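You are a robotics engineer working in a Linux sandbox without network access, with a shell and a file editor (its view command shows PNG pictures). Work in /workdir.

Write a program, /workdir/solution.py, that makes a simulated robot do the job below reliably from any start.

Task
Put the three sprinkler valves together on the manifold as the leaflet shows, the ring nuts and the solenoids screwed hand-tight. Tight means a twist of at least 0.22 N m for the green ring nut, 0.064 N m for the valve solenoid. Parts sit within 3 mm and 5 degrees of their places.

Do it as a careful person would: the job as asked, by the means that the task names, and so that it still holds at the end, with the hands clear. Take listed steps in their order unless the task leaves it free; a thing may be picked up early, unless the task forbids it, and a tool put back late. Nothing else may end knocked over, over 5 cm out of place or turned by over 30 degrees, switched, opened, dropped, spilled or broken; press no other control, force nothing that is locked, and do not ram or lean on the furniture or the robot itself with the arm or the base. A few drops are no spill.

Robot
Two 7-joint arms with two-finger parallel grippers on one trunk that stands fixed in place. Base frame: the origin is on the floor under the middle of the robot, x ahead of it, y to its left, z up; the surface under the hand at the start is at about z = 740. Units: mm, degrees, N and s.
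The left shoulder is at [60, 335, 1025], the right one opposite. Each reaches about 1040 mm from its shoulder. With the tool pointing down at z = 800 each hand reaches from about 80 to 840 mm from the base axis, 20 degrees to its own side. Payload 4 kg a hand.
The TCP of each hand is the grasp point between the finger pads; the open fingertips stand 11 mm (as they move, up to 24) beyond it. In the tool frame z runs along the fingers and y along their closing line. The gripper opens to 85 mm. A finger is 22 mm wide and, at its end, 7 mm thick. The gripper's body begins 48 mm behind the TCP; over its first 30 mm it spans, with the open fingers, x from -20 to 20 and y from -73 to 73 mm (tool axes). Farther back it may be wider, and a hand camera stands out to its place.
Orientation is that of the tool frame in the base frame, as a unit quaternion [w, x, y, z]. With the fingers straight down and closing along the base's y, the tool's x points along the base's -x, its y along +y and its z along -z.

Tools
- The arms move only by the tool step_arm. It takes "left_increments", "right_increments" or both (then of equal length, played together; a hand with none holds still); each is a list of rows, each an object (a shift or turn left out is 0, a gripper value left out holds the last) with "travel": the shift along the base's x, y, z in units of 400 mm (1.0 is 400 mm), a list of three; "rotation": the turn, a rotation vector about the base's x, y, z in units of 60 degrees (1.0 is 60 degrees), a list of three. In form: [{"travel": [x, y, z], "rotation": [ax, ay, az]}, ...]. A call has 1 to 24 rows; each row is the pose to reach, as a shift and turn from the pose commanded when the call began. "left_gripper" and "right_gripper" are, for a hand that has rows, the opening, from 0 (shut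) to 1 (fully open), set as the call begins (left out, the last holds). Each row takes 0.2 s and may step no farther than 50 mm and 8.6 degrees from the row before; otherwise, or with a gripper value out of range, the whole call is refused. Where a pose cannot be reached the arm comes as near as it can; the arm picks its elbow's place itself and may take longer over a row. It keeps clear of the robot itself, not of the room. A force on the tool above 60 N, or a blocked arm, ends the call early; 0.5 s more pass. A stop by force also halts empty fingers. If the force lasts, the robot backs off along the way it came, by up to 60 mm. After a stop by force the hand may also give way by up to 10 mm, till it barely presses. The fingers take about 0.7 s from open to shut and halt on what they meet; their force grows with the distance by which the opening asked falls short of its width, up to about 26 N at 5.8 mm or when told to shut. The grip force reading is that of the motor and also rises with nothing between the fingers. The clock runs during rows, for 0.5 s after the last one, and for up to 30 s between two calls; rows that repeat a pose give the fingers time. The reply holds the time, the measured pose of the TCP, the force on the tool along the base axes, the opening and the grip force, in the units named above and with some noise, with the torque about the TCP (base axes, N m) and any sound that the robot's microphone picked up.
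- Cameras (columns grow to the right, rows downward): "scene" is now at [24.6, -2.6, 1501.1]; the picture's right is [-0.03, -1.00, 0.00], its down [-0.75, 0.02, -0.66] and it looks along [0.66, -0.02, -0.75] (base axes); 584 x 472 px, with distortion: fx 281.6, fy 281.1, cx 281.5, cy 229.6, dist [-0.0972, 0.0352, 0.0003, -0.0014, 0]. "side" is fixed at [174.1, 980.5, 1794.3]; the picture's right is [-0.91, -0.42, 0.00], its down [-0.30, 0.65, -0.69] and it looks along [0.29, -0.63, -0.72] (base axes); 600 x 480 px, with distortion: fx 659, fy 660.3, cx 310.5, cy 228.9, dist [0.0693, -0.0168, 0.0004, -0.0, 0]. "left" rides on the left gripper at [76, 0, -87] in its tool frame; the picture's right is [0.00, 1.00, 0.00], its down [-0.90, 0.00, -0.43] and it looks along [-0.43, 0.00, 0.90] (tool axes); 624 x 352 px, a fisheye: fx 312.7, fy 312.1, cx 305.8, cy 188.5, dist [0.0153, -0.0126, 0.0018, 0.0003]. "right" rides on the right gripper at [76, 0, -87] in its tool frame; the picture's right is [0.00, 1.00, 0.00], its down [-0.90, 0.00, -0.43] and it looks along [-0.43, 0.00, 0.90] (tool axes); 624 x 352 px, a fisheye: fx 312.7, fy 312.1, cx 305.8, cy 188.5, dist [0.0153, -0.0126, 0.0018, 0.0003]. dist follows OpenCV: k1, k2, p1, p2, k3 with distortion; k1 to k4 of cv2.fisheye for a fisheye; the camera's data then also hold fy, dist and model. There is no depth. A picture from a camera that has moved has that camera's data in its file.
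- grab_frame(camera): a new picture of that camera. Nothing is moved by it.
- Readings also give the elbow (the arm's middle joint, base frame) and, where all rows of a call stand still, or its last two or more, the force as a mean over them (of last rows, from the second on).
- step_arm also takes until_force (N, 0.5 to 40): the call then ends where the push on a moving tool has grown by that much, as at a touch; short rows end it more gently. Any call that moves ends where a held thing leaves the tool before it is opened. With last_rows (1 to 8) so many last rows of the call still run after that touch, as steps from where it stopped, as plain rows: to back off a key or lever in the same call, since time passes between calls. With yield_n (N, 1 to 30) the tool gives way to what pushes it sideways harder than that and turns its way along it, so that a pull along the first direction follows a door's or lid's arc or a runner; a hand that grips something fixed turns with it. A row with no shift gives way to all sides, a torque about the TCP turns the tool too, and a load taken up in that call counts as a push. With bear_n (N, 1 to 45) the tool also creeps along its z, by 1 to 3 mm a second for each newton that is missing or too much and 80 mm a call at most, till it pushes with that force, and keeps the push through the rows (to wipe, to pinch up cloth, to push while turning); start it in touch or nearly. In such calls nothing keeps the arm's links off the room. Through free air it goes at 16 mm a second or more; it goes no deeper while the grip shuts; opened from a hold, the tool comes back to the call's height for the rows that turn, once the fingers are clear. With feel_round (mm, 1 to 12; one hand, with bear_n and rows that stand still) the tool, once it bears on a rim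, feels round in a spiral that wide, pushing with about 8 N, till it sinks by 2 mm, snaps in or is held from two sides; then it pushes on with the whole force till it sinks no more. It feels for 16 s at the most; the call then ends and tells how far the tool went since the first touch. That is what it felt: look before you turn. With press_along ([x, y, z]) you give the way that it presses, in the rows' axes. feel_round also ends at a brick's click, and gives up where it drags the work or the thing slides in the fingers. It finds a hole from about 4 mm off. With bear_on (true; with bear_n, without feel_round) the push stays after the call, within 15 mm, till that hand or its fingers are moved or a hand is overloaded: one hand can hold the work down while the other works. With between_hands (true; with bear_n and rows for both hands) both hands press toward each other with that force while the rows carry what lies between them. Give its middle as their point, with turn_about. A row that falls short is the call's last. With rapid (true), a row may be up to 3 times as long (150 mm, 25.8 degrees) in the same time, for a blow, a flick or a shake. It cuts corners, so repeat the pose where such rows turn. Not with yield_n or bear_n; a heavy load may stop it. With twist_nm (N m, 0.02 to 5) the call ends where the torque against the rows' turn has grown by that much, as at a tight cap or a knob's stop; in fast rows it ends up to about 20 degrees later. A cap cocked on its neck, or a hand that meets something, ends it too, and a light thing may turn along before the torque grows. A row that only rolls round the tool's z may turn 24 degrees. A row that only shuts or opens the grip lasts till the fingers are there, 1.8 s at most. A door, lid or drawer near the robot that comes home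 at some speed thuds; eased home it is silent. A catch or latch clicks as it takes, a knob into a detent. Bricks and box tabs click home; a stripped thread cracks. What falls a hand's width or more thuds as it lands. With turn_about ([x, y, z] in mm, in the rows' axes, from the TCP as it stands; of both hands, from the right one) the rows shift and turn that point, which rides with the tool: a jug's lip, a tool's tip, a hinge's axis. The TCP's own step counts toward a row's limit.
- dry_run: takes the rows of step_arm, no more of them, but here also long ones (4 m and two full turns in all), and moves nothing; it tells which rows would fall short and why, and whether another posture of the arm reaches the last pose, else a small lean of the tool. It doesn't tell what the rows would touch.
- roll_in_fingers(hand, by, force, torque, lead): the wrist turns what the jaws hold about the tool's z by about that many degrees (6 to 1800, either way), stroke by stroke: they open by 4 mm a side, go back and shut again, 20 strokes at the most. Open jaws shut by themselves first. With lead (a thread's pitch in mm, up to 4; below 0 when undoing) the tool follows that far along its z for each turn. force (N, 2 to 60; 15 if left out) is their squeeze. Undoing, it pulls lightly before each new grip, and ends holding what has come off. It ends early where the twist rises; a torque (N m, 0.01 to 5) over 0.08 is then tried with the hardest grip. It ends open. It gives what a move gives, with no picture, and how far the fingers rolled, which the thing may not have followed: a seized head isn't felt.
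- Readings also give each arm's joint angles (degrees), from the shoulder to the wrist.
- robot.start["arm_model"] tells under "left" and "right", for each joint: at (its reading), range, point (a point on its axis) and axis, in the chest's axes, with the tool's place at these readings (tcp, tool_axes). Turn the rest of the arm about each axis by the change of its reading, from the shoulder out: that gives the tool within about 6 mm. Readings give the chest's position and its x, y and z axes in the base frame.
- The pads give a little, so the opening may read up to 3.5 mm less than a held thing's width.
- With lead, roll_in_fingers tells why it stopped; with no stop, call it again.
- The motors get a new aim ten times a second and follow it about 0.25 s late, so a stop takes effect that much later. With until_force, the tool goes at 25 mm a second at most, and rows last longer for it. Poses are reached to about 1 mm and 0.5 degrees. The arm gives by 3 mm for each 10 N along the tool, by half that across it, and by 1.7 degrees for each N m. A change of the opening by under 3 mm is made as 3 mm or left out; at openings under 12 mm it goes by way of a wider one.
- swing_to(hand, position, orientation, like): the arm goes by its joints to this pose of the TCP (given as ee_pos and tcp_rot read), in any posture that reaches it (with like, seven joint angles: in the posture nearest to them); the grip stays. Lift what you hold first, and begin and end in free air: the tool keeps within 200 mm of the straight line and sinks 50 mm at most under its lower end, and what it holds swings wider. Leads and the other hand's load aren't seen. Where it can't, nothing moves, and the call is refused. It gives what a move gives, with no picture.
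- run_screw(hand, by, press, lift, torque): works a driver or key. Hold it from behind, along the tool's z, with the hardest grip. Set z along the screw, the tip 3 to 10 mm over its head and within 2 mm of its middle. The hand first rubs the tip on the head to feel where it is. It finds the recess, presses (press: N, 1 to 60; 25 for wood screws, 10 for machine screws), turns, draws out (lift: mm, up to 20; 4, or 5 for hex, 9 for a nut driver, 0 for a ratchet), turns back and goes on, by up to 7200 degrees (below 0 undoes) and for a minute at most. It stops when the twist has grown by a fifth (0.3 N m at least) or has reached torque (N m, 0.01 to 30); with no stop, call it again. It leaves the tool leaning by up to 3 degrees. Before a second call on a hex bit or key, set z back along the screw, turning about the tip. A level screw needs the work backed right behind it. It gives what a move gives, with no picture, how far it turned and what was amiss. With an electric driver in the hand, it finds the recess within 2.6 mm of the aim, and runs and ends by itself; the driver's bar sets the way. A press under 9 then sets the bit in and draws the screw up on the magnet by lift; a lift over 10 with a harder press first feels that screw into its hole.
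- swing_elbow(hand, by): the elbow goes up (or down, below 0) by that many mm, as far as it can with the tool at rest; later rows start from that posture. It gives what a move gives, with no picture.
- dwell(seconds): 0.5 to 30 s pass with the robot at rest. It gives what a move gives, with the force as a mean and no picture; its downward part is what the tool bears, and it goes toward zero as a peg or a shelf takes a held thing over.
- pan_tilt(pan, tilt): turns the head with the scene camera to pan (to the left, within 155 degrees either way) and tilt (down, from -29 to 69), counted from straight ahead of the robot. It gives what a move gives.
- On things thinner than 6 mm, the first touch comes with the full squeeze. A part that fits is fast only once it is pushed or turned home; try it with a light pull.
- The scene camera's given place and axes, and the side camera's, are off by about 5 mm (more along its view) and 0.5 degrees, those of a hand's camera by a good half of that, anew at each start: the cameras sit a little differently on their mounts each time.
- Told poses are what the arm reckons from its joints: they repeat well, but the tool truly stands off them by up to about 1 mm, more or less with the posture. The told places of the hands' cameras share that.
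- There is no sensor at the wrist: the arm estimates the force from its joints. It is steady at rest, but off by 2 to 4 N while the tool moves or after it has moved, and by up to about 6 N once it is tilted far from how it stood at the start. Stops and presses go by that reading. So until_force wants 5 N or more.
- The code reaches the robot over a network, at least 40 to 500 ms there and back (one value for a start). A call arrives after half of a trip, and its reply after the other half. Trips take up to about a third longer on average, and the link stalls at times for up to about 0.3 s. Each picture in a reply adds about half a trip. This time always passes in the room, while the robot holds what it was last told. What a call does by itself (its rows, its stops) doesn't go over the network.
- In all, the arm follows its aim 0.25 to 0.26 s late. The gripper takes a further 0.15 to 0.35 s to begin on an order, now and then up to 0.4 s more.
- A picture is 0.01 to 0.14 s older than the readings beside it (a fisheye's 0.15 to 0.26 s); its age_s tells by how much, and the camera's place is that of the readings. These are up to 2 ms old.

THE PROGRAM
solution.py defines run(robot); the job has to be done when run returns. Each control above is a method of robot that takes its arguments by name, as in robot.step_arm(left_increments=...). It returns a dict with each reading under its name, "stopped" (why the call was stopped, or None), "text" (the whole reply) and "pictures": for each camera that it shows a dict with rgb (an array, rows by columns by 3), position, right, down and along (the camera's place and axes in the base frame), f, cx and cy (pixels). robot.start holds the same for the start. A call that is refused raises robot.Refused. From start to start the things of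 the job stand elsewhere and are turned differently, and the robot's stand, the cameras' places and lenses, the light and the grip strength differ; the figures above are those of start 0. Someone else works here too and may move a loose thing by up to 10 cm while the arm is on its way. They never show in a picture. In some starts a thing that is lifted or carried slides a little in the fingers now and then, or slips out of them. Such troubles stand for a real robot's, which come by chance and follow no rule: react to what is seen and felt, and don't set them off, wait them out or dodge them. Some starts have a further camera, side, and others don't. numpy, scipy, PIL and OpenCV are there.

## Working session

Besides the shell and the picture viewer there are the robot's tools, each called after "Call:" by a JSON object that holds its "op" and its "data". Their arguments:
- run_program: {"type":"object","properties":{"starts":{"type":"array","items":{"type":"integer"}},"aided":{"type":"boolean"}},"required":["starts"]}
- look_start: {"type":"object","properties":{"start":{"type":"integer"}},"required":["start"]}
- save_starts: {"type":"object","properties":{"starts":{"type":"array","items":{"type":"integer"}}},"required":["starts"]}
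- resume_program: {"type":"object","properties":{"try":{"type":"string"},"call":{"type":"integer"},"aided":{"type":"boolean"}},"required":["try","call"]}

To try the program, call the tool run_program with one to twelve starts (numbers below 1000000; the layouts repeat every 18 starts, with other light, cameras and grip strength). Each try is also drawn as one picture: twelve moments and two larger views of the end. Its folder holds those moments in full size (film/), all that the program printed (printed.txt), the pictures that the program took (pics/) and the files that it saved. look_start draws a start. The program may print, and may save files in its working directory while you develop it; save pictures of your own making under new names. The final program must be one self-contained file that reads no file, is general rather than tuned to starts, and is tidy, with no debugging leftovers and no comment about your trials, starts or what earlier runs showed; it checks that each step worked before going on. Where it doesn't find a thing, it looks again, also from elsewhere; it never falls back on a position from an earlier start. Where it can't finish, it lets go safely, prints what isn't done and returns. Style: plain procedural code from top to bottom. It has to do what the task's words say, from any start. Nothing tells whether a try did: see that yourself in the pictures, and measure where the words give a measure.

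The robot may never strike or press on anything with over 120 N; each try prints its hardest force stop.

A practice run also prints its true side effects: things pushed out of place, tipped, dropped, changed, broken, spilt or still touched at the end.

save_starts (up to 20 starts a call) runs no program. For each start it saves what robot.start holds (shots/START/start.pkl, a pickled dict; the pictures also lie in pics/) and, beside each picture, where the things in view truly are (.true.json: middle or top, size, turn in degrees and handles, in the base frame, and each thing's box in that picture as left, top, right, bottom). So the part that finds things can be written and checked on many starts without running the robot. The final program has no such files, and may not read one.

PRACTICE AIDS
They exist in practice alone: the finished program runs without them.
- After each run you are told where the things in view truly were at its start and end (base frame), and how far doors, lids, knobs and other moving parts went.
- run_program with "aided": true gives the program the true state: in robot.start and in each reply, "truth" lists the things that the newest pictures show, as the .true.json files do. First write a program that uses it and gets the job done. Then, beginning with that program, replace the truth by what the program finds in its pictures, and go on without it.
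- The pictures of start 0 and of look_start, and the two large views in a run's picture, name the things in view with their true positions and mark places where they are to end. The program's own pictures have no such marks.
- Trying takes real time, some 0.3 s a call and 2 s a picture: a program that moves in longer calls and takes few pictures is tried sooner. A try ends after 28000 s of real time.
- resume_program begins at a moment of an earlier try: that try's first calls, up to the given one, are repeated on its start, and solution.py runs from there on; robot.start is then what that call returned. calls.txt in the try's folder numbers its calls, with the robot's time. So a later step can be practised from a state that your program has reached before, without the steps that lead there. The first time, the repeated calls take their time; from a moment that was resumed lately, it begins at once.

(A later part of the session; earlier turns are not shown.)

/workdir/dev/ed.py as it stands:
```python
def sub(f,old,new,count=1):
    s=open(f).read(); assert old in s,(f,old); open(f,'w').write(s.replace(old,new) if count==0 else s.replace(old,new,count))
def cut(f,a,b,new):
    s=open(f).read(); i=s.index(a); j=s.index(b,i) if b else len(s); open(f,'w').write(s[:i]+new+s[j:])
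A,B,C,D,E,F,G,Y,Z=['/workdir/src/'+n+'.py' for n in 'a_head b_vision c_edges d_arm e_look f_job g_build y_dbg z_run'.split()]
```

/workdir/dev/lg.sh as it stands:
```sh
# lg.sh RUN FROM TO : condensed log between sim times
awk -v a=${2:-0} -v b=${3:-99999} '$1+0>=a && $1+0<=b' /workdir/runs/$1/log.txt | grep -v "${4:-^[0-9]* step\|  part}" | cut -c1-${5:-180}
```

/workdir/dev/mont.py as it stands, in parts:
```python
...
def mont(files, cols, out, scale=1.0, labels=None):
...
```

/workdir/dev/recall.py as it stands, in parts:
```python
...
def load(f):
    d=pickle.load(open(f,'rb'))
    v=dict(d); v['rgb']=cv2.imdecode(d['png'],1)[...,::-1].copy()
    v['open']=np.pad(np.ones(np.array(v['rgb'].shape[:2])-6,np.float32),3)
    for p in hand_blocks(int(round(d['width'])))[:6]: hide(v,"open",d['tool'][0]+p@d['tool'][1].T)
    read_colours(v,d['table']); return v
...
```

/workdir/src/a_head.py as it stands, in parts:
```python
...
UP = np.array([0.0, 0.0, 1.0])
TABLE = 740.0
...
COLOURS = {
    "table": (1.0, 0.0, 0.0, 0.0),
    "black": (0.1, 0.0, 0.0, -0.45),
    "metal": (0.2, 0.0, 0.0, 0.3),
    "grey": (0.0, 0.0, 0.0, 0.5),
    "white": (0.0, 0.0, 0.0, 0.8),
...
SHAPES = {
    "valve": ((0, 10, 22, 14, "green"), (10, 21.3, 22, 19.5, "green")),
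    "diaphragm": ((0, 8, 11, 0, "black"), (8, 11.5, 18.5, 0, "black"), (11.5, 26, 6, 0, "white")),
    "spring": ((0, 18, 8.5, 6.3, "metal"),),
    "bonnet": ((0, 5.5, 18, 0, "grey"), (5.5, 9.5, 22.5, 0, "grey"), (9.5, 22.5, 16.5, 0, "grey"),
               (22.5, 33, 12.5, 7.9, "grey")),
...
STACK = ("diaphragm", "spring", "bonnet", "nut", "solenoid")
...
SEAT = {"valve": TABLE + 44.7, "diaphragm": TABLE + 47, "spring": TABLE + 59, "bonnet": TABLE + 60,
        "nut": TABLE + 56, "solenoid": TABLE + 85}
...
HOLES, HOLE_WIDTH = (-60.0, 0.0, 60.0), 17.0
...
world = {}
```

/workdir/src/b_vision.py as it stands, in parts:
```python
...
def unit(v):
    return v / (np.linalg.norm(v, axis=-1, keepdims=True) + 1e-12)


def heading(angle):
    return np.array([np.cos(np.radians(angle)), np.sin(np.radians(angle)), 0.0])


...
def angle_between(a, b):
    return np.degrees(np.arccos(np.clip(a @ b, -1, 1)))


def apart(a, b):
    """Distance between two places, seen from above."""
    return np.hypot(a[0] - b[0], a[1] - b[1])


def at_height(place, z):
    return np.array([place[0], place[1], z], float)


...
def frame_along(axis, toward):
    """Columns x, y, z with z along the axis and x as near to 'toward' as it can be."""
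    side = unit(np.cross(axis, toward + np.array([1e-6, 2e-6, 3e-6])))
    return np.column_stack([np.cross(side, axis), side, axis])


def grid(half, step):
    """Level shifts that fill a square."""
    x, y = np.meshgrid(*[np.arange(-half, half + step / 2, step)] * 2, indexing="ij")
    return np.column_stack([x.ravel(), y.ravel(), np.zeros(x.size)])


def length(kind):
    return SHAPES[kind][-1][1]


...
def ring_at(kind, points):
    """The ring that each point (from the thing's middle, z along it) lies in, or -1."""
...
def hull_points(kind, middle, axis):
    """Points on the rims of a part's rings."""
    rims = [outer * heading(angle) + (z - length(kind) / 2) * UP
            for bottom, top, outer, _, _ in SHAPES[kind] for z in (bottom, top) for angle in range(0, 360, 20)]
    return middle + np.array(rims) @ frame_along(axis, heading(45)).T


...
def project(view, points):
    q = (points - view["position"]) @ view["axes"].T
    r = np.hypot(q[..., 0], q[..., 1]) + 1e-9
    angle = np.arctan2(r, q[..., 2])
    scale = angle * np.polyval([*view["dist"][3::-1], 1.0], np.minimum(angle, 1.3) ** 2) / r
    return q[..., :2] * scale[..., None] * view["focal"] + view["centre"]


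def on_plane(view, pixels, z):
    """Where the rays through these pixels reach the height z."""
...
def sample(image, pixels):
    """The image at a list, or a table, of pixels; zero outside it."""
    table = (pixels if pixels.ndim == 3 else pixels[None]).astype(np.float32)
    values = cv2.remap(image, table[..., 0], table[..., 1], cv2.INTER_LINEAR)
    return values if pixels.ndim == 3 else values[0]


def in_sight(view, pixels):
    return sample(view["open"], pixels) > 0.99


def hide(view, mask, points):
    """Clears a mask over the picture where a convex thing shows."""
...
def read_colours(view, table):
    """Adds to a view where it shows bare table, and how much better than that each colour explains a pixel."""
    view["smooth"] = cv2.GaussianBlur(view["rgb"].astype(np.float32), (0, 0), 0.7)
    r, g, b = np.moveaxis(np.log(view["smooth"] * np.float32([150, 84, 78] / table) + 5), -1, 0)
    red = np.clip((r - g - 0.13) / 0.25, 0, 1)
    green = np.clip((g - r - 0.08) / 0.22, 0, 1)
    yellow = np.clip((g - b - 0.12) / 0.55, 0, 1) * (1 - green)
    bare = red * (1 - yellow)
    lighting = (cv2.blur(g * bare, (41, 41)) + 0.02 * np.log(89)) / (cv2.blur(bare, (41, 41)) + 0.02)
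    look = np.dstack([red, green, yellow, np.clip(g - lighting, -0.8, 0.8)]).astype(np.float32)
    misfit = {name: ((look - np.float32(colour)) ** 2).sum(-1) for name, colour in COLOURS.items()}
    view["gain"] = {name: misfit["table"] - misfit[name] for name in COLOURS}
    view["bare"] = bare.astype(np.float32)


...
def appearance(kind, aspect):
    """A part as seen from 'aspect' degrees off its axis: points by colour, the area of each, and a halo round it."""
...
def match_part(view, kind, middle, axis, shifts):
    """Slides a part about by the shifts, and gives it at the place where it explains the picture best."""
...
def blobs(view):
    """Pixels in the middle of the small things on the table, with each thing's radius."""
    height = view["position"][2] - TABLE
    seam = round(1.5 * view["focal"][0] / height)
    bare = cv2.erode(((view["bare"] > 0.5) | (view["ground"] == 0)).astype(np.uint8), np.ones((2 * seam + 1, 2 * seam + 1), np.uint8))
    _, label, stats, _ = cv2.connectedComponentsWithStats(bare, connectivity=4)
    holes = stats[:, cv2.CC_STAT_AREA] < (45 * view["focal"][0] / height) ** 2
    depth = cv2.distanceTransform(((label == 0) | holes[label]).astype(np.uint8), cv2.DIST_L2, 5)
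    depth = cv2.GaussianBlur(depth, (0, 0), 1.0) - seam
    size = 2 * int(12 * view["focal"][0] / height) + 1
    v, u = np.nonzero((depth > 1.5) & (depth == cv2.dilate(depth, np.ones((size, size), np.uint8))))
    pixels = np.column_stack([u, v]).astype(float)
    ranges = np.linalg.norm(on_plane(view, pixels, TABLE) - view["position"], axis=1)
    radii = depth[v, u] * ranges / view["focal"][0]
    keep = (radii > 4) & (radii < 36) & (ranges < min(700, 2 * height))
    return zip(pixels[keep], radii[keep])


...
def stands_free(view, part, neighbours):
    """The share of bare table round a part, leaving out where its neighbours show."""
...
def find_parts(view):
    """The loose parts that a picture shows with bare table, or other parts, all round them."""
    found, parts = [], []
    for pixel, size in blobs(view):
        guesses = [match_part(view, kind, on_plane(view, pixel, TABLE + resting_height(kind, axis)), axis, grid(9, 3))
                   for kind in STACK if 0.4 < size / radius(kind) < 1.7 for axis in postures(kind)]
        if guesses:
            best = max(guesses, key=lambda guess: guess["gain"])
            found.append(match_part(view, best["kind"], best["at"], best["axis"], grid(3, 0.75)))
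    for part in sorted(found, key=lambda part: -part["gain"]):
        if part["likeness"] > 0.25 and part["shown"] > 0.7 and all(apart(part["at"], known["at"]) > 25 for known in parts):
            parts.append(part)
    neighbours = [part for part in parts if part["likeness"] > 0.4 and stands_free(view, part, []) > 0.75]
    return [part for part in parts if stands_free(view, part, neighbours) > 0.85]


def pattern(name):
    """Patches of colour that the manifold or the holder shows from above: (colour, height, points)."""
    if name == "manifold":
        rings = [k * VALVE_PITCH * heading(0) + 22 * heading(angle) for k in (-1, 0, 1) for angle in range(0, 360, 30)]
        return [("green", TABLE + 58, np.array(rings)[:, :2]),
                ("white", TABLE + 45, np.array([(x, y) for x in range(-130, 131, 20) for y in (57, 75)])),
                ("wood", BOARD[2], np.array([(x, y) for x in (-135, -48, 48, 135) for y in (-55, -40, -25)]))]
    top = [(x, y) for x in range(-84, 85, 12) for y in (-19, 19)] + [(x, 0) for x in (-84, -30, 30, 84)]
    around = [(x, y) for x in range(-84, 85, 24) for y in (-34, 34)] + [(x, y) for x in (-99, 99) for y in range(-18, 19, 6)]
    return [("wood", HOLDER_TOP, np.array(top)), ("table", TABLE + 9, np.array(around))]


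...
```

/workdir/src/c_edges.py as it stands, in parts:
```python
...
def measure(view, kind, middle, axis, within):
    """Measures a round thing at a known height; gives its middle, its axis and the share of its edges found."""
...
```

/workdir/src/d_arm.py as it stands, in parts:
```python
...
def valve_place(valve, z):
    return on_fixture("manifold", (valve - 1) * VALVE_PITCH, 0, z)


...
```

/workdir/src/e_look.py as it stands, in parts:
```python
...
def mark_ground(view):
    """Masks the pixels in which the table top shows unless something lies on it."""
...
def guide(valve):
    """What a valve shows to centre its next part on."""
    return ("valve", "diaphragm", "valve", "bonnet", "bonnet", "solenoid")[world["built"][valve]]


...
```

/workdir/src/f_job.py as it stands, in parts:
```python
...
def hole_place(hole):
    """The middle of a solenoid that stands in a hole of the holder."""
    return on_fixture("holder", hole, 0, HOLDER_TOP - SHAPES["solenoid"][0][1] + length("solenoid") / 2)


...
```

```bash
cd /workdir; cat > dev/t1.py <<'E'
exec(open('/workdir/dev/recall.py').read().split("if __name__")[0])
ims=[]
for run,n,c in [('017_start1',4,(615,270)),('017_start1',17,(621,433)),('017_start1',20,(621,433)),('017_start6',5,(725,503)),('017_start6',16,(698,461)),('017_start6',17,(698,461)),('017_start6',45,(725,503)),('017_start8',46,(738,385)),('017_start15',15,(269,279)),('017_start15',17,(421,543))]:
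    v=load(f'/workdir/runs/{run}/view{n:03d}.pkl'); v['ground']=v['open']
    c=np.array([*c,749.])
    m=match_part(v,'spring',c,UP,grid(3,.75))
    bl=[(np.round(on_plane(v,p,749)-c)[:2],round(r,1)) for p,r in blobs(v) if apart(on_plane(v,p,749),c)<30]
    print(run,n,c,'like',round(m['likeness'],2),'bare',round(m['bare'],2),'free',round(stands_free(v,m,[]),2),bl)
    s=m['range']/45
    u=project(v,c); M=np.array([[s,0,75-u[0]*s],[0,s,75-u[1]*s]]); M=np.array([[s,0,110-u[0]*s],[0,s,110-u[1]*s]])
    a=cv2.warpAffine(v['rgb'][...,::-1],M,(220,220),flags=cv2.INTER_NEAREST)
    b=cv2.warpAffine(cv2.cvtColor((v['bare']*255).astype('uint8'),cv2.COLOR_GRAY2BGR),M,(220,220),flags=cv2.INTER_NEAREST)
    ims.append(np.vstack([a,b]))
mont(ims,5,'dev/m1.png',1)
E
python3 dev/t1.py
```

```text
017_start1 4 [615. 270. 749.] like 0.65 bare 0.35 free 1.0 []
017_start1 17 [621. 433. 749.] like 0.27 bare 0.41 free 1.0 []
017_start1 20 [621. 433. 749.] like 0.41 bare 0.46 free 1.0 []
017_start6 5 [725. 503. 749.] like 0.38 bare 0.46 free 1.0 []
017_start6 16 [698. 461. 749.] like 0.61 bare 0.39 free 1.0 []
017_start6 17 [698. 461. 749.] like -0.49 bare 0.75 free 1.0 []
017_start6 45 [725. 503. 749.] like 0.5 bare 0.43 free 1.0 []
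017_start8 46 [738. 385. 749.] like 0.2 bare 0.52 free 1.0 []
017_start15 15 [269. 279. 749.] like 0.25 bare 0.46 free 1.0 [(array([-2.,  2.]), np.float64(7.3))]
017_start15 17 [421. 543. 749.] like -0.07 bare 0.52 free 1.0 []
```

View /workdir/dev/m1.png

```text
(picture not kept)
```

```bash
cd /workdir; cat > dev/t2.py <<'E'
exec(open('/workdir/dev/recall.py').read().split("if __name__")[0])
SHAPES['spring']=((0,0.8,6.4,0,'floor'),(0,16.5,8.5,7.4,'outer'),(0,16.5,7.5,6.3,'inner'),(16.5,18,8.5,6.3,'top'))
R=collections.defaultdict(list)
for run in ['017_start1','017_start6','017_start8','017_start15','016_start3']:
    for f in sorted(glob.glob(f'/workdir/runs/{run}/view*.pkl')):
        v=load(f)
        if not v['truth'] or v['mount'] is None: continue
        # recover the look vector from the gains
        names=list(COLOURS)[1:]; Cc=np.array([COLOURS[n] for n in names]); T=np.array(COLOURS['table'])
        for t in v['truth']:
            c=np.array(t['centre'],float)
            if not t['name'].endswith('spring') or c[2]>760: continue
            eye=unit(v['position']-c); rng=np.linalg.norm(v['position']-c)
            if rng>450 or eye[2]<.6 or not in_sight(v,project(v,c[None]))[0]: continue
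            patches,_,_=appearance('spring',int(round(angle_between(eye,UP)/6))*6); fr=frame_along(UP,eye)
            for col,p in patches:
                u=project(v,c+p@fr.T)
                g=np.array([sample(v['gain'][n],u).mean() for n in names])
                x=np.linalg.lstsq(2*(Cc-T),g+(Cc**2).sum(1)-T@T,rcond=None)[0]
                R[col,bool(rng<260)].append(x)
for k in sorted(R): print(k,len(R[k]),np.round(np.mean(R[k],0),2).tolist(),np.round(np.std(R[k],0),2).tolist())
E
python3 dev/t2.py
```

```text
('floor', False) 33 [0.84, 0.0, 0.02, -0.63] [0.22, 0.0, 0.03, 0.2]
('floor', True) 37 [0.86, 0.0, 0.02, -0.67] [0.22, 0.0, 0.03, 0.18]
('inner', False) 91 [0.34, 0.0, 0.01, 0.01] [0.22, 0.0, 0.06, 0.28]
('inner', True) 48 [0.35, 0.0, 0.02, -0.08] [0.17, 0.0, 0.02, 0.24]
('outer', False) 91 [0.54, 0.0, 0.01, 0.01] [0.23, 0.0, 0.1, 0.22]
('outer', True) 48 [0.62, -0.0, 0.03, 0.17] [0.18, 0.0, 0.05, 0.22]
('top', False) 91 [0.4, 0.0, 0.01, 0.24] [0.18, 0.0, 0.06, 0.21]
('top', True) 49 [0.32, 0.0, 0.01, 0.38] [0.14, 0.01, 0.02, 0.18]
```

```bash
cd /workdir; python3 - <<'E'
exec(open('/workdir/dev/ed.py').read())
sub(A,'''    "metal": (0.2, 0.0, 0.0, 0.3),''','''    "shade": (0.85, 0.0, 0.0, -0.65),
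    "metal": (0.35, 0.0, 0.0, 0.2),''')
sub(A,'''((0, 18, 8.5, 6.3, "metal"),),''','''((0, 1, 6.4, 0, "shade"), (0, 18, 8.5, 6.3, "metal")),''')
cut(B,'    seam = round(','    _, label, stats, _ = cv2.connectedComponentsWithStats(bare','''    seam, size = round(1.5 * view["focal"][0] / height), 2 * int(12 * view["focal"][0] / height) + 1
    pits = cv2.morphologyEx(view["gain"]["shade"], cv2.MORPH_TOPHAT, np.ones((size, size), np.uint8)) > 0.4
    bare = ((view["bare"] > 0.5) & ~pits) | (view["ground"] == 0)
    bare = cv2.erode(bare.astype(np.uint8), np.ones((2 * seam + 1, 2 * seam + 1), np.uint8))
''')
sub(B,'''    size = 2 * int(12 * view["focal"][0] / height) + 1
    v, u''','''    v, u''')
E
time python3 dev/recall.py v 017_start1 017_start6 017_start8 017_start15 016_start3 016_start1 | tail -40
```

```text
FALSE s/017_start6/view005.pkl spring [560.6   7.  749. ] 1.51 616 ['valve bonnet']
FALSE s/017_start6/view052.pkl solenoid [ 929.9 -230.7  754. ] 0.41 629 []
FALSE s/017_start8/view001.pkl spring [421.5 320.  749. ] 0.71 650 ['valve solenoid']
FALSE s/017_start8/view023.pkl spring [492.5 357.4 749. ] 0.34 345 []
FALSE s/017_start8/view024.pkl spring [578.8 354.5 749. ] 0.98 431 ['valve diaphragm']
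FALSE s/017_start8/view027.pkl spring [ 432.6 -220.6  749. ] 1.77 237 ['valve bonnet']
FALSE s/017_start8/view038.pkl diaphragm [762.2 167.8 753. ] 0.36 302 ['valve solenoid']Traceback (most recent call last):
  File "/workdir/dev/recall.py", line 19, in <module>
    mark_ground(v); P=find_parts(v)
    ~~~~~~~~~~~^^^
  File "sol", line 813, in mark_ground
IndexError: index 430 is out of bounds for axis 0 with size 320

real	1m0.481s
user	1m0.377s
sys	0m0.275s
```

```bash
cd /workdir; cat > dev/t1.py <<'E'
exec(open('/workdir/dev/recall.py').read().split("if __name__")[0])
ims=[]
for run,n,c in [('017_start6',5,(560.6,7)),('017_start6',52,(929.9,-230.7)),('017_start8',1,(421.5,320)),('017_start8',23,(492.5,357.4)),('017_start8',24,(578.8,354.5)),('017_start8',27,(432.6,-220.6)),('017_start8',38,(762.2,167.8))]:
    world.clear(); world.update(pickle.load(open(sorted(glob.glob(f'/workdir/runs/{run}/world_*.pkl'))[0],'rb')))
    v=load(f'/workdir/runs/{run}/view{n:03d}.pkl')
    if v['world']['manifold']: world.update(v['world'])
    mark_ground(v)
    c=np.array([*c,749.])
    m=match_part(v,'spring',c,UP,grid(1,.75))
    bl=[(np.round(on_plane(v,p,749)-c)[:2],round(r,1)) for p,r in blobs(v) if apart(on_plane(v,p,749),c)<30]
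    print(run,n,c,project(v,c),'like',round(m['likeness'],2),'bare',round(m['bare'],2),'shown',m['shown'],'free',round(stands_free(v,m,[]),2),bl)
    s=m['range']/130
    u=project(v,c); M=np.array([[s,0,110-u[0]*s],[0,s,110-u[1]*s]])
    a=cv2.warpAffine(v['rgb'][...,::-1],M,(220,220),flags=cv2.INTER_NEAREST)
    b=cv2.warpAffine((np.dstack([v['bare'],v['bare'],v['ground']])*255).astype('uint8'),M,(220,220),flags=cv2.INTER_NEAREST)
    ims.append(np.vstack([a,b]))
mont(ims,7,'dev/m1.png',1)
E
python3 dev/t1.py
```

```text
017_start6 5 [560.6   7.  749. ] [542.3 274.7] like 1.51 bare 0.05 shown 0.8316332 free 0.9 [(array([5., 8.]), np.float64(11.2))]
017_start6 52 [ 929.9 -230.7  749. ] [548.6  70.4] like 0.85 bare 0.11 shown 0.9961169 free 0.49 [(array([-6., -7.]), np.float64(19.1))]
017_start8 1 [421.5 320.  749. ] [12.7  9.1] like 0.71 bare 0.55 shown 1.0 free 0.97 [(array([ 8., -8.]), np.float64(4.1))]
017_start8 23 [492.5 357.4 749. ] [ 42.3 171.5] like 0.34 bare 0.56 shown 1.0 free 1.0 [(array([-1., -1.]), np.float64(5.0))]
017_start8 24 [578.8 354.5 749. ] [196.8 312.8] like 0.99 bare 0.1 shown 0.7377604 free 1.0 [(array([-10., -12.]), np.float64(9.2))]
017_start8 27 [ 432.6 -220.6  749. ] [167.9 237.4] like 1.77 bare 0.05 shown 0.8350866 free 0.94 [(array([ 3., -0.]), np.float64(8.2))]
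017_start8 38 [762.2 167.8 749. ] [612.9  77.2] like 1.22 bare 0.06 shown 0.8361607 free 0.7 [(array([ 11., -13.]), np.float64(27.4))]
```

View /workdir/dev/m1.png

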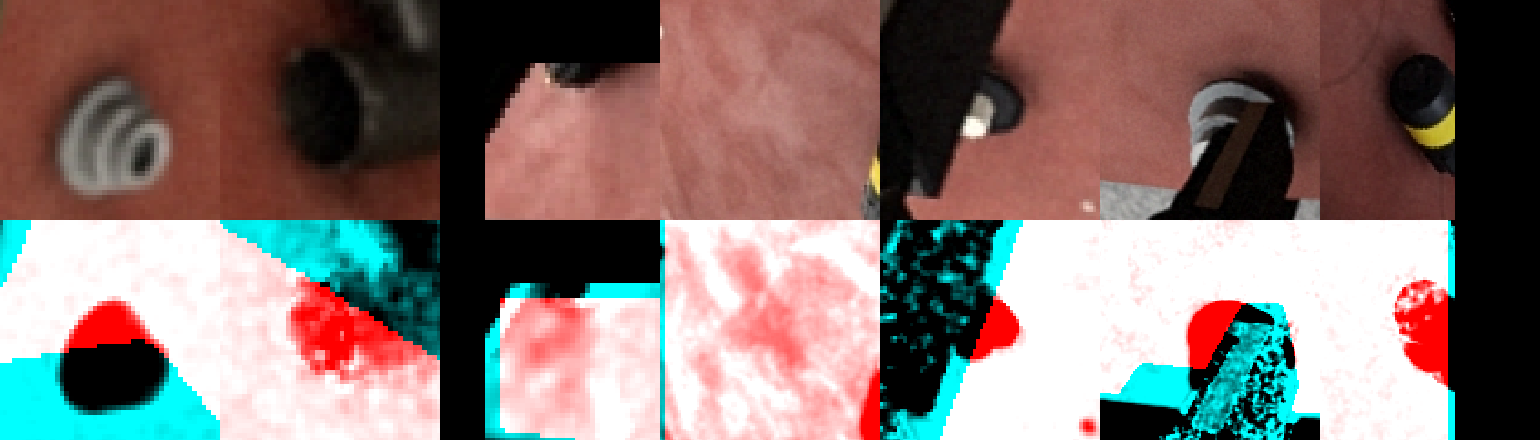

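```bash
cd /workdir; python3 - <<'E'
exec(open('/workdir/dev/ed.py').read())
sub(B,'''        if part["likeness"] > 0.25 and part["shown"] > 0.7 and all(apart(part["at"], known["at"]) > 25 for known in parts):''','''        whole = part["shown"] > (0.97 if part["kind"] == "spring" else 0.7)
        if part["likeness"] > 0.25 and whole and all(apart(part["at"], known["at"]) > 25 for known in parts):''')
E
grep -n "TROUBLE\|held \|lowered\|=====" runs/017_start15/log.txt | cut -c1-150 | cut -d: -f2- | head -90; cat runs/017_start15/printed.txt | tail -20 | cut -c1-200
```

```text
44 ===== diaphragm 0
114 held diaphragm shift -1.60 0.33 TRUTH in tool d=[-0.59  0.14  0.4 ] tilt 0
123 lowered [450.5 271.1 800. ] short 0.20 lateral [ 0.45 -0.3 ]
131 ===== spring 0
142 TROUBLE the spring is not where it was seen
142 ===== spring 0
258 held spring shift 6.40 0.27 TRUTH in tool d=[ 0.3  -0.25  0.1 ] tilt 0
267 lowered [451.  270.5 808. ] short -0.10 lateral [0.28 0.2 ]
274 ===== bonnet 0
304 held bonnet shift 0.00 0.28 TRUTH in tool d=[-0.71  0.22  0.3 ] tilt 1
312 lowered [450.8 270.8 816.5] short 0.00 lateral [0.06 0.37]
320 ===== nut 0
355 held nut shift 0.40 0.29 TRUTH in tool d=[-0.62  0.1   0.9 ] tilt 0
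365 lowered [451.4 270.7 812. ] short 1.00 lateral [-0.04 -0.18]
484 ===== solenoid 0
577 held solenoid shift 2.40 0.26 TRUTH in tool d=[-0.58  0.44  3.07] tilt 1
586 lowered [276.8 192.2 773.5] short 2.28 lateral [-0.17  0.2 ]
590 held solenoid shift 1.60 0.25 TRUTH in tool d=[-0.43  0.51  3.35] tilt 1
598 lowered [277.1 194.6 773.5] short 9.78 lateral [0.09 0.64]
603 held solenoid shift 2.80 0.27 TRUTH in tool d=[0.33 0.3  3.03] tilt 0
611 lowered [278.6 194.2 773.5] short 2.08 lateral [0.49 0.22]
639 step left 16 {} [ 280.2  195.7  895.1 -224.8    0. ] w 0.00 F [-1.  -0.9 -2.1] stopped in row 4 (left hand): the held thing left the tool; the
639 TROUBLE the solenoid slipped out of the fingers
639 ===== solenoid 0
728 held solenoid shift -1.20 0.26 TRUTH in tool d=[-0.65 -0.63  0.35] tilt 1
735 lowered [277.2 136.5 773.5] short -0.26 lateral [ 0.02 -0.26]
765 held solenoid shift 0.40 0.24 TRUTH in tool d=[-0.07 -0.52 -0.1 ] tilt 0
773 lowered [451.6 269.9 852.5] short -0.10 lateral [-0.44 -0.24]
877 ===== diaphragm 1
905 held diaphragm shift -1.20 0.30 TRUTH in tool d=[-1.38  0.51 -0.21] tilt 0
914 lowered [426.2 178.  800. ] short 0.10 lateral [ 0.25 -0.04]
921 ===== diaphragm 2
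979 held diaphragm shift -0.40 0.32 TRUTH in tool d=[-0.05 -0.28  0.1 ] tilt 0
988 lowered [399.4  86.6 800. ] short -0.10 lateral [-0.01  0.1 ]
996 ===== spring 1
1011 TROUBLE the spring is not where it was seen
1011 ===== spring 1
1065 held spring shift -1.20 0.29 TRUTH in tool d=[-0.55 -0.55 -0.1 ] tilt 0
1074 lowered [426.2 177.4 808. ] short -1.70 lateral [ 0.28 -0.35]
1081 ===== spring 2
1129 TROUBLE no spring within reach
1129 ===== spring 2
1205 held spring shift -4.40 0.25 TRUTH in tool d=[-0.63 -0.05 -3.1 ] tilt 0
1214 lowered [399.1  85.9 808. ] short -2.60 lateral [-0.36 -0.15]
1219 held spring shift -3.60 0.26 TRUTH in tool d=[-0.61  0.24 -2.4 ] tilt 0
1228 lowered [398.8  86.  808. ] short -2.80 lateral [ 0.32 -0.19]
1233 held spring shift -3.20 0.26 TRUTH in tool d=[-1.08  0.23 -2.01] tilt 1
1241 lowered [399.9  86.6 808. ] short -2.80 lateral [ 0.07 -0.88]
1247 held spring shift -4.00 0.26 TRUTH in tool d=[-0.91  0.18 -3.1 ] tilt 0
1255 lowered [398.1  86.1 808. ] short -2.90 lateral [0.17 0.34]
1260 held spring shift -4.00 0.26 TRUTH in tool d=[-1.39  0.24 -3.11] tilt 1
1269 lowered [398.7  87.8 808. ] short -2.80 lateral [ 0.07 -0.39]
1274 held spring shift -4.00 0.25 TRUTH in tool d=[-1.26 -0.02 -2.4 ] tilt 0
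1283 lowered [398.7  85.4 808. ] short -3.00 lateral [0.54 0.04]
1285 TROUBLE the spring does not go into its place
1298 ===== spring 2
1320 held spring shift 0.00 0.26 TRUTH in tool d=[ 0.23  0.01 -0.1 ] tilt 1
1328 lowered [399.   85.8 808. ] short 0.30 lateral [ 0.15 -0.07]
1336 ===== bonnet 1
1424 held bonnet shift -1.20 0.30 TRUTH in tool d=[-0.13  0.1  -0.7 ] tilt 1
1433 lowered [425.5 178.1 816.5] short -0.50 lateral [-0.15 -0.13]
1440 ===== bonnet 2
1529 held bonnet shift -0.40 0.26 TRUTH in tool d=[-0.06 -0.02  0.3 ] tilt 0
1538 lowered [399.   87.  816.5] short 0.30 lateral [0.79 0.13]
1545 ===== nut 1
1572 held nut shift 0.40 0.29 TRUTH in tool d=[-0.73  0.81  0.4 ] tilt 0
1581 lowered [425.4 177.7 812. ] short 1.00 lateral [ 0.17 -0.05]
1707 ===== nut 2
1734 held nut shift -1.20 0.29 TRUTH in tool d=[-0.96  0.33  0.41] tilt 1
1744 lowered [399.8  86.3 812. ] short 0.70 lateral [-0.29  0.18]
1863 ===== solenoid 1
1911 step right 23 {} [266.  328.2 786.9 -60.3  -0.2] w 36.50 F [0.  0.8 2. ] stopped in row 23 (right hand): the held thing left the tool; the co
1911 TROUBLE the solenoid slipped out of the fingers
1911 ===== solenoid 1
2008 held solenoid shift 0.80 0.28 TRUTH in tool d=[0.65 0.33 0.11] tilt 0
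2015 lowered [274.9  76.8 773.5] short 0.49 lateral [0.4  0.31]
2055 step left 6 {} [ 276.3   76.6  820.6 -225.     0.1] w 0.00 F [-3.2  2.8  0.3] stopped in row 6 (left hand): the held thing left the tool; the
2055 TROUBLE the solenoid slipped out of the fingers
2055 ===== solenoid 1
2104 TROUBLE no solenoid within reach
2104 ===== solenoid 1
2149 TROUBLE no solenoid within reach
trouble spring 0 the spring is not where it was seen
trouble solenoid 0 the solenoid slipped out of the fingers
trouble spring 1 the spring is not where it was seen
trouble spring 2 no spring within reach
trouble spring 2 the spring does not go into its place
trouble solenoid 1 the solenoid slipped out of the fingers
trouble solenoid 1 the solenoid slipped out of the fingers
trouble solenoid 1 no solenoid within reach
trouble solenoid 1 no solenoid within reach
built [5, 4, 4]
```

```bash
cd /workdir; bash dev/lg.sh 017_start15 610 660 "  part" 260; echo; bash dev/lg.sh 017_start15 1895 1915 "  part" 260; echo;  bash dev/lg.sh 017_start15 2040 2058 "  part" 260
```

```text
611 step left 10 {until_force: 7} [276.8 181.5 792.2  80.   44.5] w 27.30 F [-1.2 -1.1  0.8] stopped in row 7 (left hand): the force on the tool changed by as much as was asked; the commanded pose now lies on the row's line, as far along as the tool got 
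611 lowered [278.6 194.2 773.5] short 2.08 lateral [0.49 0.22]
613 step left 4 {left_gripper: 0.52} [276.7 181.5 792.1  79.9  44.7] w 44.10 F [-1.  -1.4  0.3]  
616 step left 6 {} [276.3 181.7 822.4  80.   44.4] w 44.10 F [ 0.1  1.2 -0.9]  
616 CHOICE solenoid [276.9 194.2 773.5] left [276.9 194.2 789.7 135.    0. ] True -19.99
623 step left 17 {left_gripper: 0.56} [ 256.5  215.   858.2 -225.3    0.3] w 48.10 F [-2.6  1.2 -0.6]  
623 VIEW 39 left
623 measured solenoid [279.8 196.1 773.5] coarse [-2.91 -1.92  0.  ] 0.00 share 0.71 like 1.00 TRUTH d=[-0.84 -0.11 -0.5 ] tilt 0
623 GRASP solenoid left [279.8 196.1 789.7 135.    0. ] True cost -20.00 opening 47.60
627 step left 9 {left_gripper: 0.56} [ 279.4  196.4  831.8 -224.9   -0.2] w 48.10 F [-2.6 -0.9  0.4]  
633 step left 23 {until_force: 7} [ 279.7  195.5  789.6 -224.9    0. ] w 48.10 F [-2.1  0.4 -0.3]  
635 step left 4 {left_gripper: 0.00} [ 279.7  195.4  789.8 -224.9    0. ] w 27.50 F [-2.1  0.2 -0.2]  
637 step left 6 {} [ 279.9  195.9  820.1 -224.9    0. ] w 27.50 F [-1.9  0.2 -3.2]  
639 step left 16 {} [ 280.2  195.7  895.1 -224.8    0. ] w 0.00 F [-1.  -0.9 -2.1] stopped in row 4 (left hand): the held thing left the tool; the commanded pose is now the measured one 
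639 TROUBLE the solenoid slipped out of the fingers
639 ===== solenoid 0
639 CHOICE solenoid [231.   66.7 754. ] left [227.   66.7 767.9 180.    0. ] False 15.29
647 step left 15 {left_gripper: 0.79} [ 201.1   66.6  839.1 -179.3    0.2] w 67.60 F [-2.8 -0.3  0. ]  
647 VIEW 40 left
647 measured solenoid [233.9  63.7 754. ] coarse [-0.52 -0.08  0.  ] 91.98 share 0.60 like 0.53 TRUTH d=[-0.91  0.27  0.  ] tilt 90
647 GRASP solenoid left [229.9  63.6 767.9 182.    0. ] False cost 17.07 opening 67
653 step left 9 {left_gripper: 0.79} [ 229.8   63.4  809.9 -177.9   -0.3] w 67.60 F [-2.1 -0.3  0.7]  
658 step left 23 {until_force: 7} [ 230.4   63.9  767.8 -178.1    0.1] w 67.60 F [-3.2 -0.2  0.7]  
660 step left 4 {left_gripper: 0.00} [ 230.4   63.8  768.1 -178.1    0.1] w 46.70 F [-2.9 -0.1  0.5]  

1899 step right 23 {until_force: 7} [ 222.8  228.4  767.4 -180.8   -0. ] w 67.30 F [ 2.5  0.9 -1.4]  
1902 step right 4 {right_gripper: 0.00} [ 222.8  228.6  767.7 -180.8   -0. ] w 46.70 F [ 2.5  1.  -1.3]  
1904 step right 6 {} [ 222.6  228.8  798.3 -180.8   -0. ] w 46.70 F [ 1.5  1.1 -0.6]  
1911 step right 23 {} [266.  328.2 786.9 -60.3  -0.2] w 36.50 F [0.  0.8 2. ] stopped in row 23 (right hand): the held thing left the tool; the commanded pose is now the measured one 
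1911 TROUBLE the solenoid slipped out of the fingers
1911 ===== solenoid 1

2041 step left 15 {left_gripper: 0.56} [ 254.3   97.9  858.4 -225.    -0.1] w 48.10 F [-3.3  3.4  0.8]  
2041 VIEW 107 left
2041 measured solenoid [275.9  77.  773.5] coarse [-0.98 -0.25  0.  ] 0.00 share 0.64 like 1.00 TRUTH d=[ 0.14  0.   -0.5 ] tilt 0
2041 GRASP solenoid left [275.9  77.  789.7 135.    0. ] True cost -20.00 opening 47.60
2045 step left 9 {left_gripper: 0.56} [ 276.    77.2  831.9 -225.    -0.1] w 48.10 F [-3.   2.8  0.3]  
2051 step left 23 {until_force: 7} [ 276.1   77.   789.6 -225.     0.3] w 48.10 F [-3.1  0.9  2.2]  
2053 step left 4 {left_gripper: 0.00} [ 276.1   76.9  789.8 -225.     0.3] w 27.50 F [-3.1  0.8  2.5]  
2055 step left 6 {} [ 276.3   76.6  820.6 -225.     0.1] w 0.00 F [-3.2  2.8  0.3] stopped in row 6 (left hand): the held thing left the tool; the commanded pose is now the measured one 
2055 TROUBLE the solenoid slipped out of the fingers
2055 ===== solenoid 1
```

```bash
cd /workdir; cat > dev/t3.py <<'E'
import pickle,glob,sys
last=None
for f in sorted(glob.glob(f'/workdir/runs/{sys.argv[1]}/view*.pkl')):
    d=pickle.load(open(f,'rb'))
    for t in d['truth'] or []:
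        if t['name'].endswith(sys.argv[2]):
            k=(tuple(int(round(x/6)) for x in t['centre']),)
            last=last or set()
            if k not in last: last.add(k); print(f[-7:-4],t['centre'],t['tilt'],end=' | ')
E
python3 dev/t3.py 017_start15 solenoid; echo; grep -h "rolled" runs/017_start15/log.txt runs/016_start3/log.txt | cut -c1-420 | head -4; python3 -c "
import pickle
d=pickle.load(open('/workdir/runs/017_start15/view039.pkl','rb'))
print(d['truth'][:3])"
```

```text
001 [227.0, 228.0, 754.0] 90 | 001 [311.0, 484.0, 754.0] 90 | 001 [233.0, 64.0, 754.0] 90 | 035 [432.0, 595.0, 754.0] 90 | 036 [276.0, 195.0, 807.0] 1 | 038 [277.0, 197.0, 806.0] 0 | 039 [279.0, 196.0, 773.0] 0 | 040 [187.0, 83.0, 754.0] 90 | 041 [289.0, -76.0, 754.0] 90 | 042 [277.0, 134.0, 808.0] 1 | 043 [278.0, 137.0, 773.0] 0 | 044 [419.0, 291.0, 878.0] 0 | 045 [451.0, 270.0, 849.0] 0 | 099 [277.0, 324.0, 754.0] 90 | 106 [274.0, 79.0, 808.0] 0 | 107 [276.0, 77.0, 773.0] 0 | 
416 rolled [452.6 269.7 822.8  -0.1   0.6] [-24.8  41.2 -50.  113.1  44.4  46.4 129.4] None fingers rolled: 720.0 | strokes: 5
820 rolled [451.8 269.6 865.8  89.8  -0.8] [-13.5  28.9 -29.8 110.8  18.9  44.9  63.5] None fingers rolled: 600.0 | strokes: 5
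1642 rolled [ 425.3  178.3  822.  -255.3    0.5] [ 11.   31.7 -16.9 114.1  16.8  36.1  36.1] None fingers rolled: 720.0 | strokes: 6
1794 rolled [398.5  87.5 822.2 -15.5  -0. ] [  0.1  45.8 -54.8 109.   47.8  51.4 116.3] None fingers rolled: 720.0 | strokes: 5
[{'name': 'sprinkler manifold', 'centre': [440.0, 175.0, 773.0], 'size': [300.0, 160.0, 66.0], 'yaw': -106.0, 'tilt': 0, 'foot_top_z': [740.0, 806.0]}, {'name': 'valve diaphragm', 'centre': [253.0, 480.0, 753.0], 'size': [37.0, 37.0, 26.0], 'yaw': -104.0, 'tilt': 0, 'foot_top_z': [740.0, 766.0]}, {'name': 'valve spring', 'centre': [255.0, 384.0, 749.0], 'size': [18.0, 17.0, 18.0], 'yaw': -20.0, 'tilt': 0, 'foot_top_z': [740.0, 758.0]}]
```

```bash
cd /workdir; cat > dev/t4.py <<'E'
exec(open('/workdir/dev/recall.py').read().split("if __name__")[0])
R=collections.defaultdict(list); Hh=collections.defaultdict(list)
for run in ['017_start6','017_start8','017_start15','016_start3']:
    for f in sorted(glob.glob(f'/workdir/runs/{run}/view*.pkl')):
        v=load(f)
        if not v['truth'] or v['mount'] is None or v['world']['held']: continue
        world.update(v['world']); v['ground']=v['open']
        for valve in range(3):
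            b=world['built'][valve]; c=valve_place(valve,810)
            rng=np.linalg.norm(v['position']-c)
            if rng>330 or not in_sight(v,project(v,c+np.array([[0,0,0],[30,0,0],[-30,0,0],[0,30,0],[0,-30,0]]))).all(): continue
            for k,pres in ((b-1,True),(b,False)):
                if 0<=k<5:
                    kind=STACK[k]; m0=valve_place(valve,SEAT[kind]+length(kind)/2)
                    m,_,s=measure(v,kind,m0,UP,4)
                    R[kind,pres,bool(rng<220)].append(round(float(s),2))
        for h in HOLES:
            c=hole_place(h); m=match_part(v,'solenoid',c,UP,grid(4,1))
            if m['shown']>0.9 and m['range']<500:
                pres=any(t['name'].endswith('solenoid') and np.linalg.norm(t['centre']-c)<8 for t in v['truth'])
                Hh[pres].append(round(float(m['likeness']),2))
for k in sorted(R): print(k,sorted(R[k]) if len(R[k])<14 else (len(R[k]),sorted(R[k])[:6],sorted(R[k])[-6:]))
print(sorted(Hh[True]),sorted(Hh[False])[-10:])
E
python3 dev/t4.py
```

```text
('bonnet', False, True) [0.32, 0.4, 0.42, 0.45, 0.46, 0.5]
('bonnet', True, False) [0.82]
('bonnet', True, True) [0.62, 0.64, 0.66, 0.73, 0.77]
('diaphragm', False, False) (39, [0.24, 0.25, 0.28, 0.28, 0.29, 0.29], [0.44, 0.45, 0.45, 0.46, 0.47, 0.49])
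('diaphragm', False, True) (15, [0.27, 0.28, 0.28, 0.3, 0.31, 0.32], [0.34, 0.34, 0.36, 0.36, 0.36, 0.37])
('diaphragm', True, True) [0.51, 0.59, 0.61, 0.62, 0.62, 0.62, 0.63, 0.64, 0.65, 0.66, 0.66, 0.69, 0.74]
('nut', False, False) [0.35]
('nut', False, True) [0.28, 0.3, 0.31, 0.37, 0.42]
('nut', True, False) [0.63, 0.64, 0.65, 0.7, 0.74, 0.75]
('nut', True, True) [0.44, 0.45, 0.47, 0.5, 0.53, 0.55]
('solenoid', False, False) [0.3, 0.32, 0.34, 0.34, 0.36, 0.37]
('solenoid', False, True) [0.26, 0.27, 0.3, 0.3, 0.33, 0.34]
('solenoid', True, False) [0.55, 0.56, 0.58, 0.6, 0.61, 0.61, 0.64, 0.64, 0.64, 0.68, 0.7]
('solenoid', True, True) [0.55, 0.56, 0.6, 0.61]
('spring', False, True) [0.1, 0.14, 0.16, 0.17, 0.18, 0.19, 0.27, 0.31, 0.33, 0.33, 0.35, 0.35, 0.36]
('spring', True, True) [0.42, 0.43, 0.48, 0.5, 0.64, 0.65]
[0.26, 0.3, 0.38, 0.53, 0.61, 0.66, 0.68] [-0.0, 0.0, -0.0, 0.02, 0.04, 0.04, 0.05, 0.07, 0.09, 0.12]
```

```bash
cd /workdir; python3 - <<'E'
exec(open('/workdir/dev/ed.py').read())
sub(B,'''    look = np.dstack([red, green, yellow, np.clip(g - lighting, -0.8, 0.8)]).astype(np.float32)
    misfit = {name: ((look - np.float32(colour)) ** 2).sum(-1) for name, colour in COLOURS.items()}''','''    view["look"] = np.dstack([red, green, yellow, np.clip(g - lighting, -0.8, 0.8)]).astype(np.float32)
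    misfit = {name: ((view["look"] - np.float32(colour)) ** 2).sum(-1) for name, colour in COLOURS.items()}''')
sub(B,'''def pattern(name):''','''def stack_colours(view, place, count):
    """The colours that a picture has over a valve, and those that it would have with 'count' parts on that valve."""
    targets = at_height(place, TABLE + 70) + grid(45, 1.5)
    targets = targets[in_sight(view, project(view, np.vstack([targets]))) | (np.arange(len(targets)) == 0)]
    rays = targets[:, None] + unit(targets - view["position"])[:, None] * np.arange(-72, 32, 0.8)[:, None]
    expected, nearest = np.full((len(targets), 4), np.nan), np.full(len(targets), rays.shape[1])
    for kind in ("valve",) + STACK[:count]:
        rings = ring_at(kind, rays - at_height(place, SEAT[kind] + length(kind) / 2))
        first = (rings >= 0).argmax(1)
        ring = rings[np.arange(len(rays)), first]
        shows = (ring >= 0) & (first < nearest)
        expected[shows], nearest[shows] = np.array([COLOURS[shape[4]] for shape in SHAPES[kind]])[ring[shows]], first[shows]
    return sample(view["look"], project(view, targets)), expected


def pattern(name):''')
E
cat > dev/t4.py <<'E'
exec(open('/workdir/dev/recall.py').read().split("if __name__")[0])
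R=collections.defaultdict(list)
def pres(v,c,count):
    seen,a=stack_colours(v,c,count); _,b=stack_colours(v,c,count-1)
    d=a-b; use=np.nansum(d*d,1)>0.1
    return float(np.sum((seen-b)[use]*d[use])/np.sum(d[use]**2))
def agree(v,c,count):
    seen,a=stack_colours(v,c,count); use=~np.isnan(a[:,0])
    T=np.array(COLOURS['table']);Wd=np.array(COLOURS['wood'])
    m=((seen-a)**2).sum(1)[use]
    return float(np.mean(m<0.5))
rng_=np.random.default_rng(0)
for run in ['017_start6','017_start8','017_start15','016_start3']:
    for f in sorted(glob.glob(f'/workdir/runs/{run}/view*.pkl')):
        v=load(f)
        if not v['truth'] or v['mount'] is None: continue
        world.update(v['world']); held=world['held']
        if held: hide(v,'open',hull_points(held['kind'],v['tool'][0]+v['tool'][1]@held['at'],v['tool'][1]@held['axis']))
        for valve in range(3):
            b=world['built'][valve]; c=valve_place(valve,810)
            rng=np.linalg.norm(v['position']-c)
            if rng>330 or in_sight(v,project(v,c+grid(25,5))).mean()<.8: continue
            g=guide(valve); c=measure(v,g,valve_place(valve,SEAT[g]+length(g)/2),UP,6)[0]
            for k,p in ((b,True),(b+1,False)):
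                if 1<=k<=5: R[STACK[k-1],p].append(round(pres(v,c,k),2))
            R['agree%d'%b,True].append(round(agree(v,c,b),2))
            for r in (8,20): R['agree%d'%b+' off%d'%r,False].append(round(agree(v,c+r*heading(rng_.uniform(0,360)),b),2))
for k in sorted(R): print(k,len(R[k]),sorted(R[k])[:4],sorted(R[k])[-4:])
E
time python3 dev/t4.py
```

```text
('agree0', True) 108 [0.37, 0.38, 0.4, 0.4] [0.77, 0.82, nan, 0.87]
('agree0 off20', False) 108 [0.1, 0.12, 0.13, 0.13] [0.66, 0.67, nan, 0.67]
('agree0 off8', False) 108 [0.27, 0.28, 0.29, 0.3] [nan, 0.67, 0.69, 0.72]
('agree1', True) 30 [0.62, 0.62, 0.64, 0.66] [0.84, 0.84, 0.85, 0.85]
('agree1 off20', False) 30 [0.16, 0.17, 0.19, 0.21] [0.4, 0.4, 0.46, 0.46]
('agree1 off8', False) 30 [0.31, 0.33, 0.34, 0.34] [0.51, 0.52, 0.52, 0.52]
('agree2', True) 12 [0.68, 0.75, 0.79, 0.79] [0.82, 0.83, 0.84, 0.84]
('agree2 off20', False) 12 [0.17, 0.18, 0.24, 0.26] [0.35, 0.41, 0.42, 0.43]
('agree2 off8', False) 12 [0.35, 0.36, 0.36, 0.37] [0.47, 0.49, 0.49, 0.58]
('agree3', True) 11 [0.47, 0.49, 0.51, 0.58] [0.78, 0.86, 0.87, 0.91]
('agree3 off20', False) 11 [0.34, 0.37, 0.38, 0.39] [0.47, 0.54, 0.57, 0.58]
('agree3 off8', False) 11 [0.44, 0.46, 0.46, 0.53] [0.67, 0.68, 0.74, 0.78]
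('agree4', True) 19 [0.58, 0.62, 0.63, 0.66] [0.86, 0.87, 0.87, 1.0]
('agree4 off20', False) 19 [0.2, 0.2, 0.22, 0.22] [0.47, 0.51, 0.65, 0.76]
('agree4 off8', False) 19 [0.39, 0.46, 0.46, 0.47] [0.66, 0.67, 0.85, 0.86]
('agree5', True) 25 [0.48, 0.5, 0.5, 0.51] [0.87, 0.9, 0.9, 0.91]
('agree5 off20', False) 25 [0.1, 0.17, 0.19, 0.2] [0.33, 0.34, 0.35, 0.55]
('agree5 off8', False) 25 [0.33, 0.35, 0.37, 0.38] [0.62, 0.63, 0.64, 0.66]
('bonnet', False) 12 [-0.2, -0.2, -0.18, -0.18] [-0.09, -0.03, -0.03, 0.0]
('bonnet', True) 11 [0.46, 0.47, 0.48, 0.5] [0.68, 0.7, 0.75, 0.75]
('diaphragm', False) 108 [-0.04, -0.03, -0.02, -0.02] [0.67, 0.69, 0.7, nan]
('diaphragm', True) 30 [0.85, 0.89, 0.89, 0.9] [0.99, 0.99, 1.0, 1.0]
('nut', False) 11 [0.09, 0.12, 0.13, 0.16] [0.24, 0.26, 0.29, 0.29]
('nut', True) 19 [0.61, 0.62, 0.68, 0.69] [1.02, 1.02, 1.1, 1.11]
('solenoid', False) 19 [0.15, 0.18, 0.18, 0.19] [0.33, 0.37, 0.42, nan]
('solenoid', True) 25 [0.71, 0.85, 0.86, 0.87] [1.18, 1.32, 1.35, 1.38]
('spring', False) 30 [-0.09, -0.07, -0.07, -0.07] [0.33, 0.34, 0.36, 0.4]
('spring', True) 12 [0.47, 0.58, 0.61, 0.64] [0.92, 0.97, 1.01, 1.12]/workdir/dev/t4.py:6: RuntimeWarning: invalid value encountered in scalar divide
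  return float(np.sum((seen-b)[use]*d[use])/np.sum(d[use]**2))
numpy/_core/fromnumeric.py:3860: RuntimeWarning: Mean of empty slice.
  return _methods._mean(a, axis=axis, dtype=dtype,
numpy/_core/_methods.py:144: RuntimeWarning: invalid value encountered in scalar divide
  ret = ret.dtype.type(ret / rcount)

real	0m50.205s
user	0m49.670s
sys	0m0.885s
```

```bash
cd /workdir; cat > dev/t5.py <<'E'
exec(open('/workdir/dev/recall.py').read().split("if __name__")[0])
ims=collections.defaultdict(list)
for run in ['017_start6','017_start8','017_start15','016_start3']:
    got=set()
    for f in sorted(glob.glob(f'/workdir/runs/{run}/view*.pkl')):
        d=pickle.load(open(f,'rb'))
        if d['mount'] is None: continue
        world.update(d['world'])
        for valve in range(3):
            b=world['built'][valve]; c=valve_place(valve,810)
            rng=np.linalg.norm(d['position']-c)
            if rng>215 or b in got or unit(d['position']-c)[2]<.85: continue
            v=load(f)
            if in_sight(v,project(v,c+grid(25,5))).mean()<.95: continue
            got.add(b); s=rng/85; u=project(v,c); M=np.array([[s,0,125-u[0]*s],[0,s,125-u[1]*s]])
            ims[run].append((b,cv2.warpAffine(v['rgb'][...,::-1],M,(250,250),flags=cv2.INTER_CUBIC)))
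L=[]
for run in ims:
    D=dict(ims[run]); L+=[D.get(b,np.zeros((250,250,3),'uint8')) for b in range(6)]
mont(L,6,'dev/m1.png',1)
E
python3 dev/t5.py
```

```text
(no output)
```

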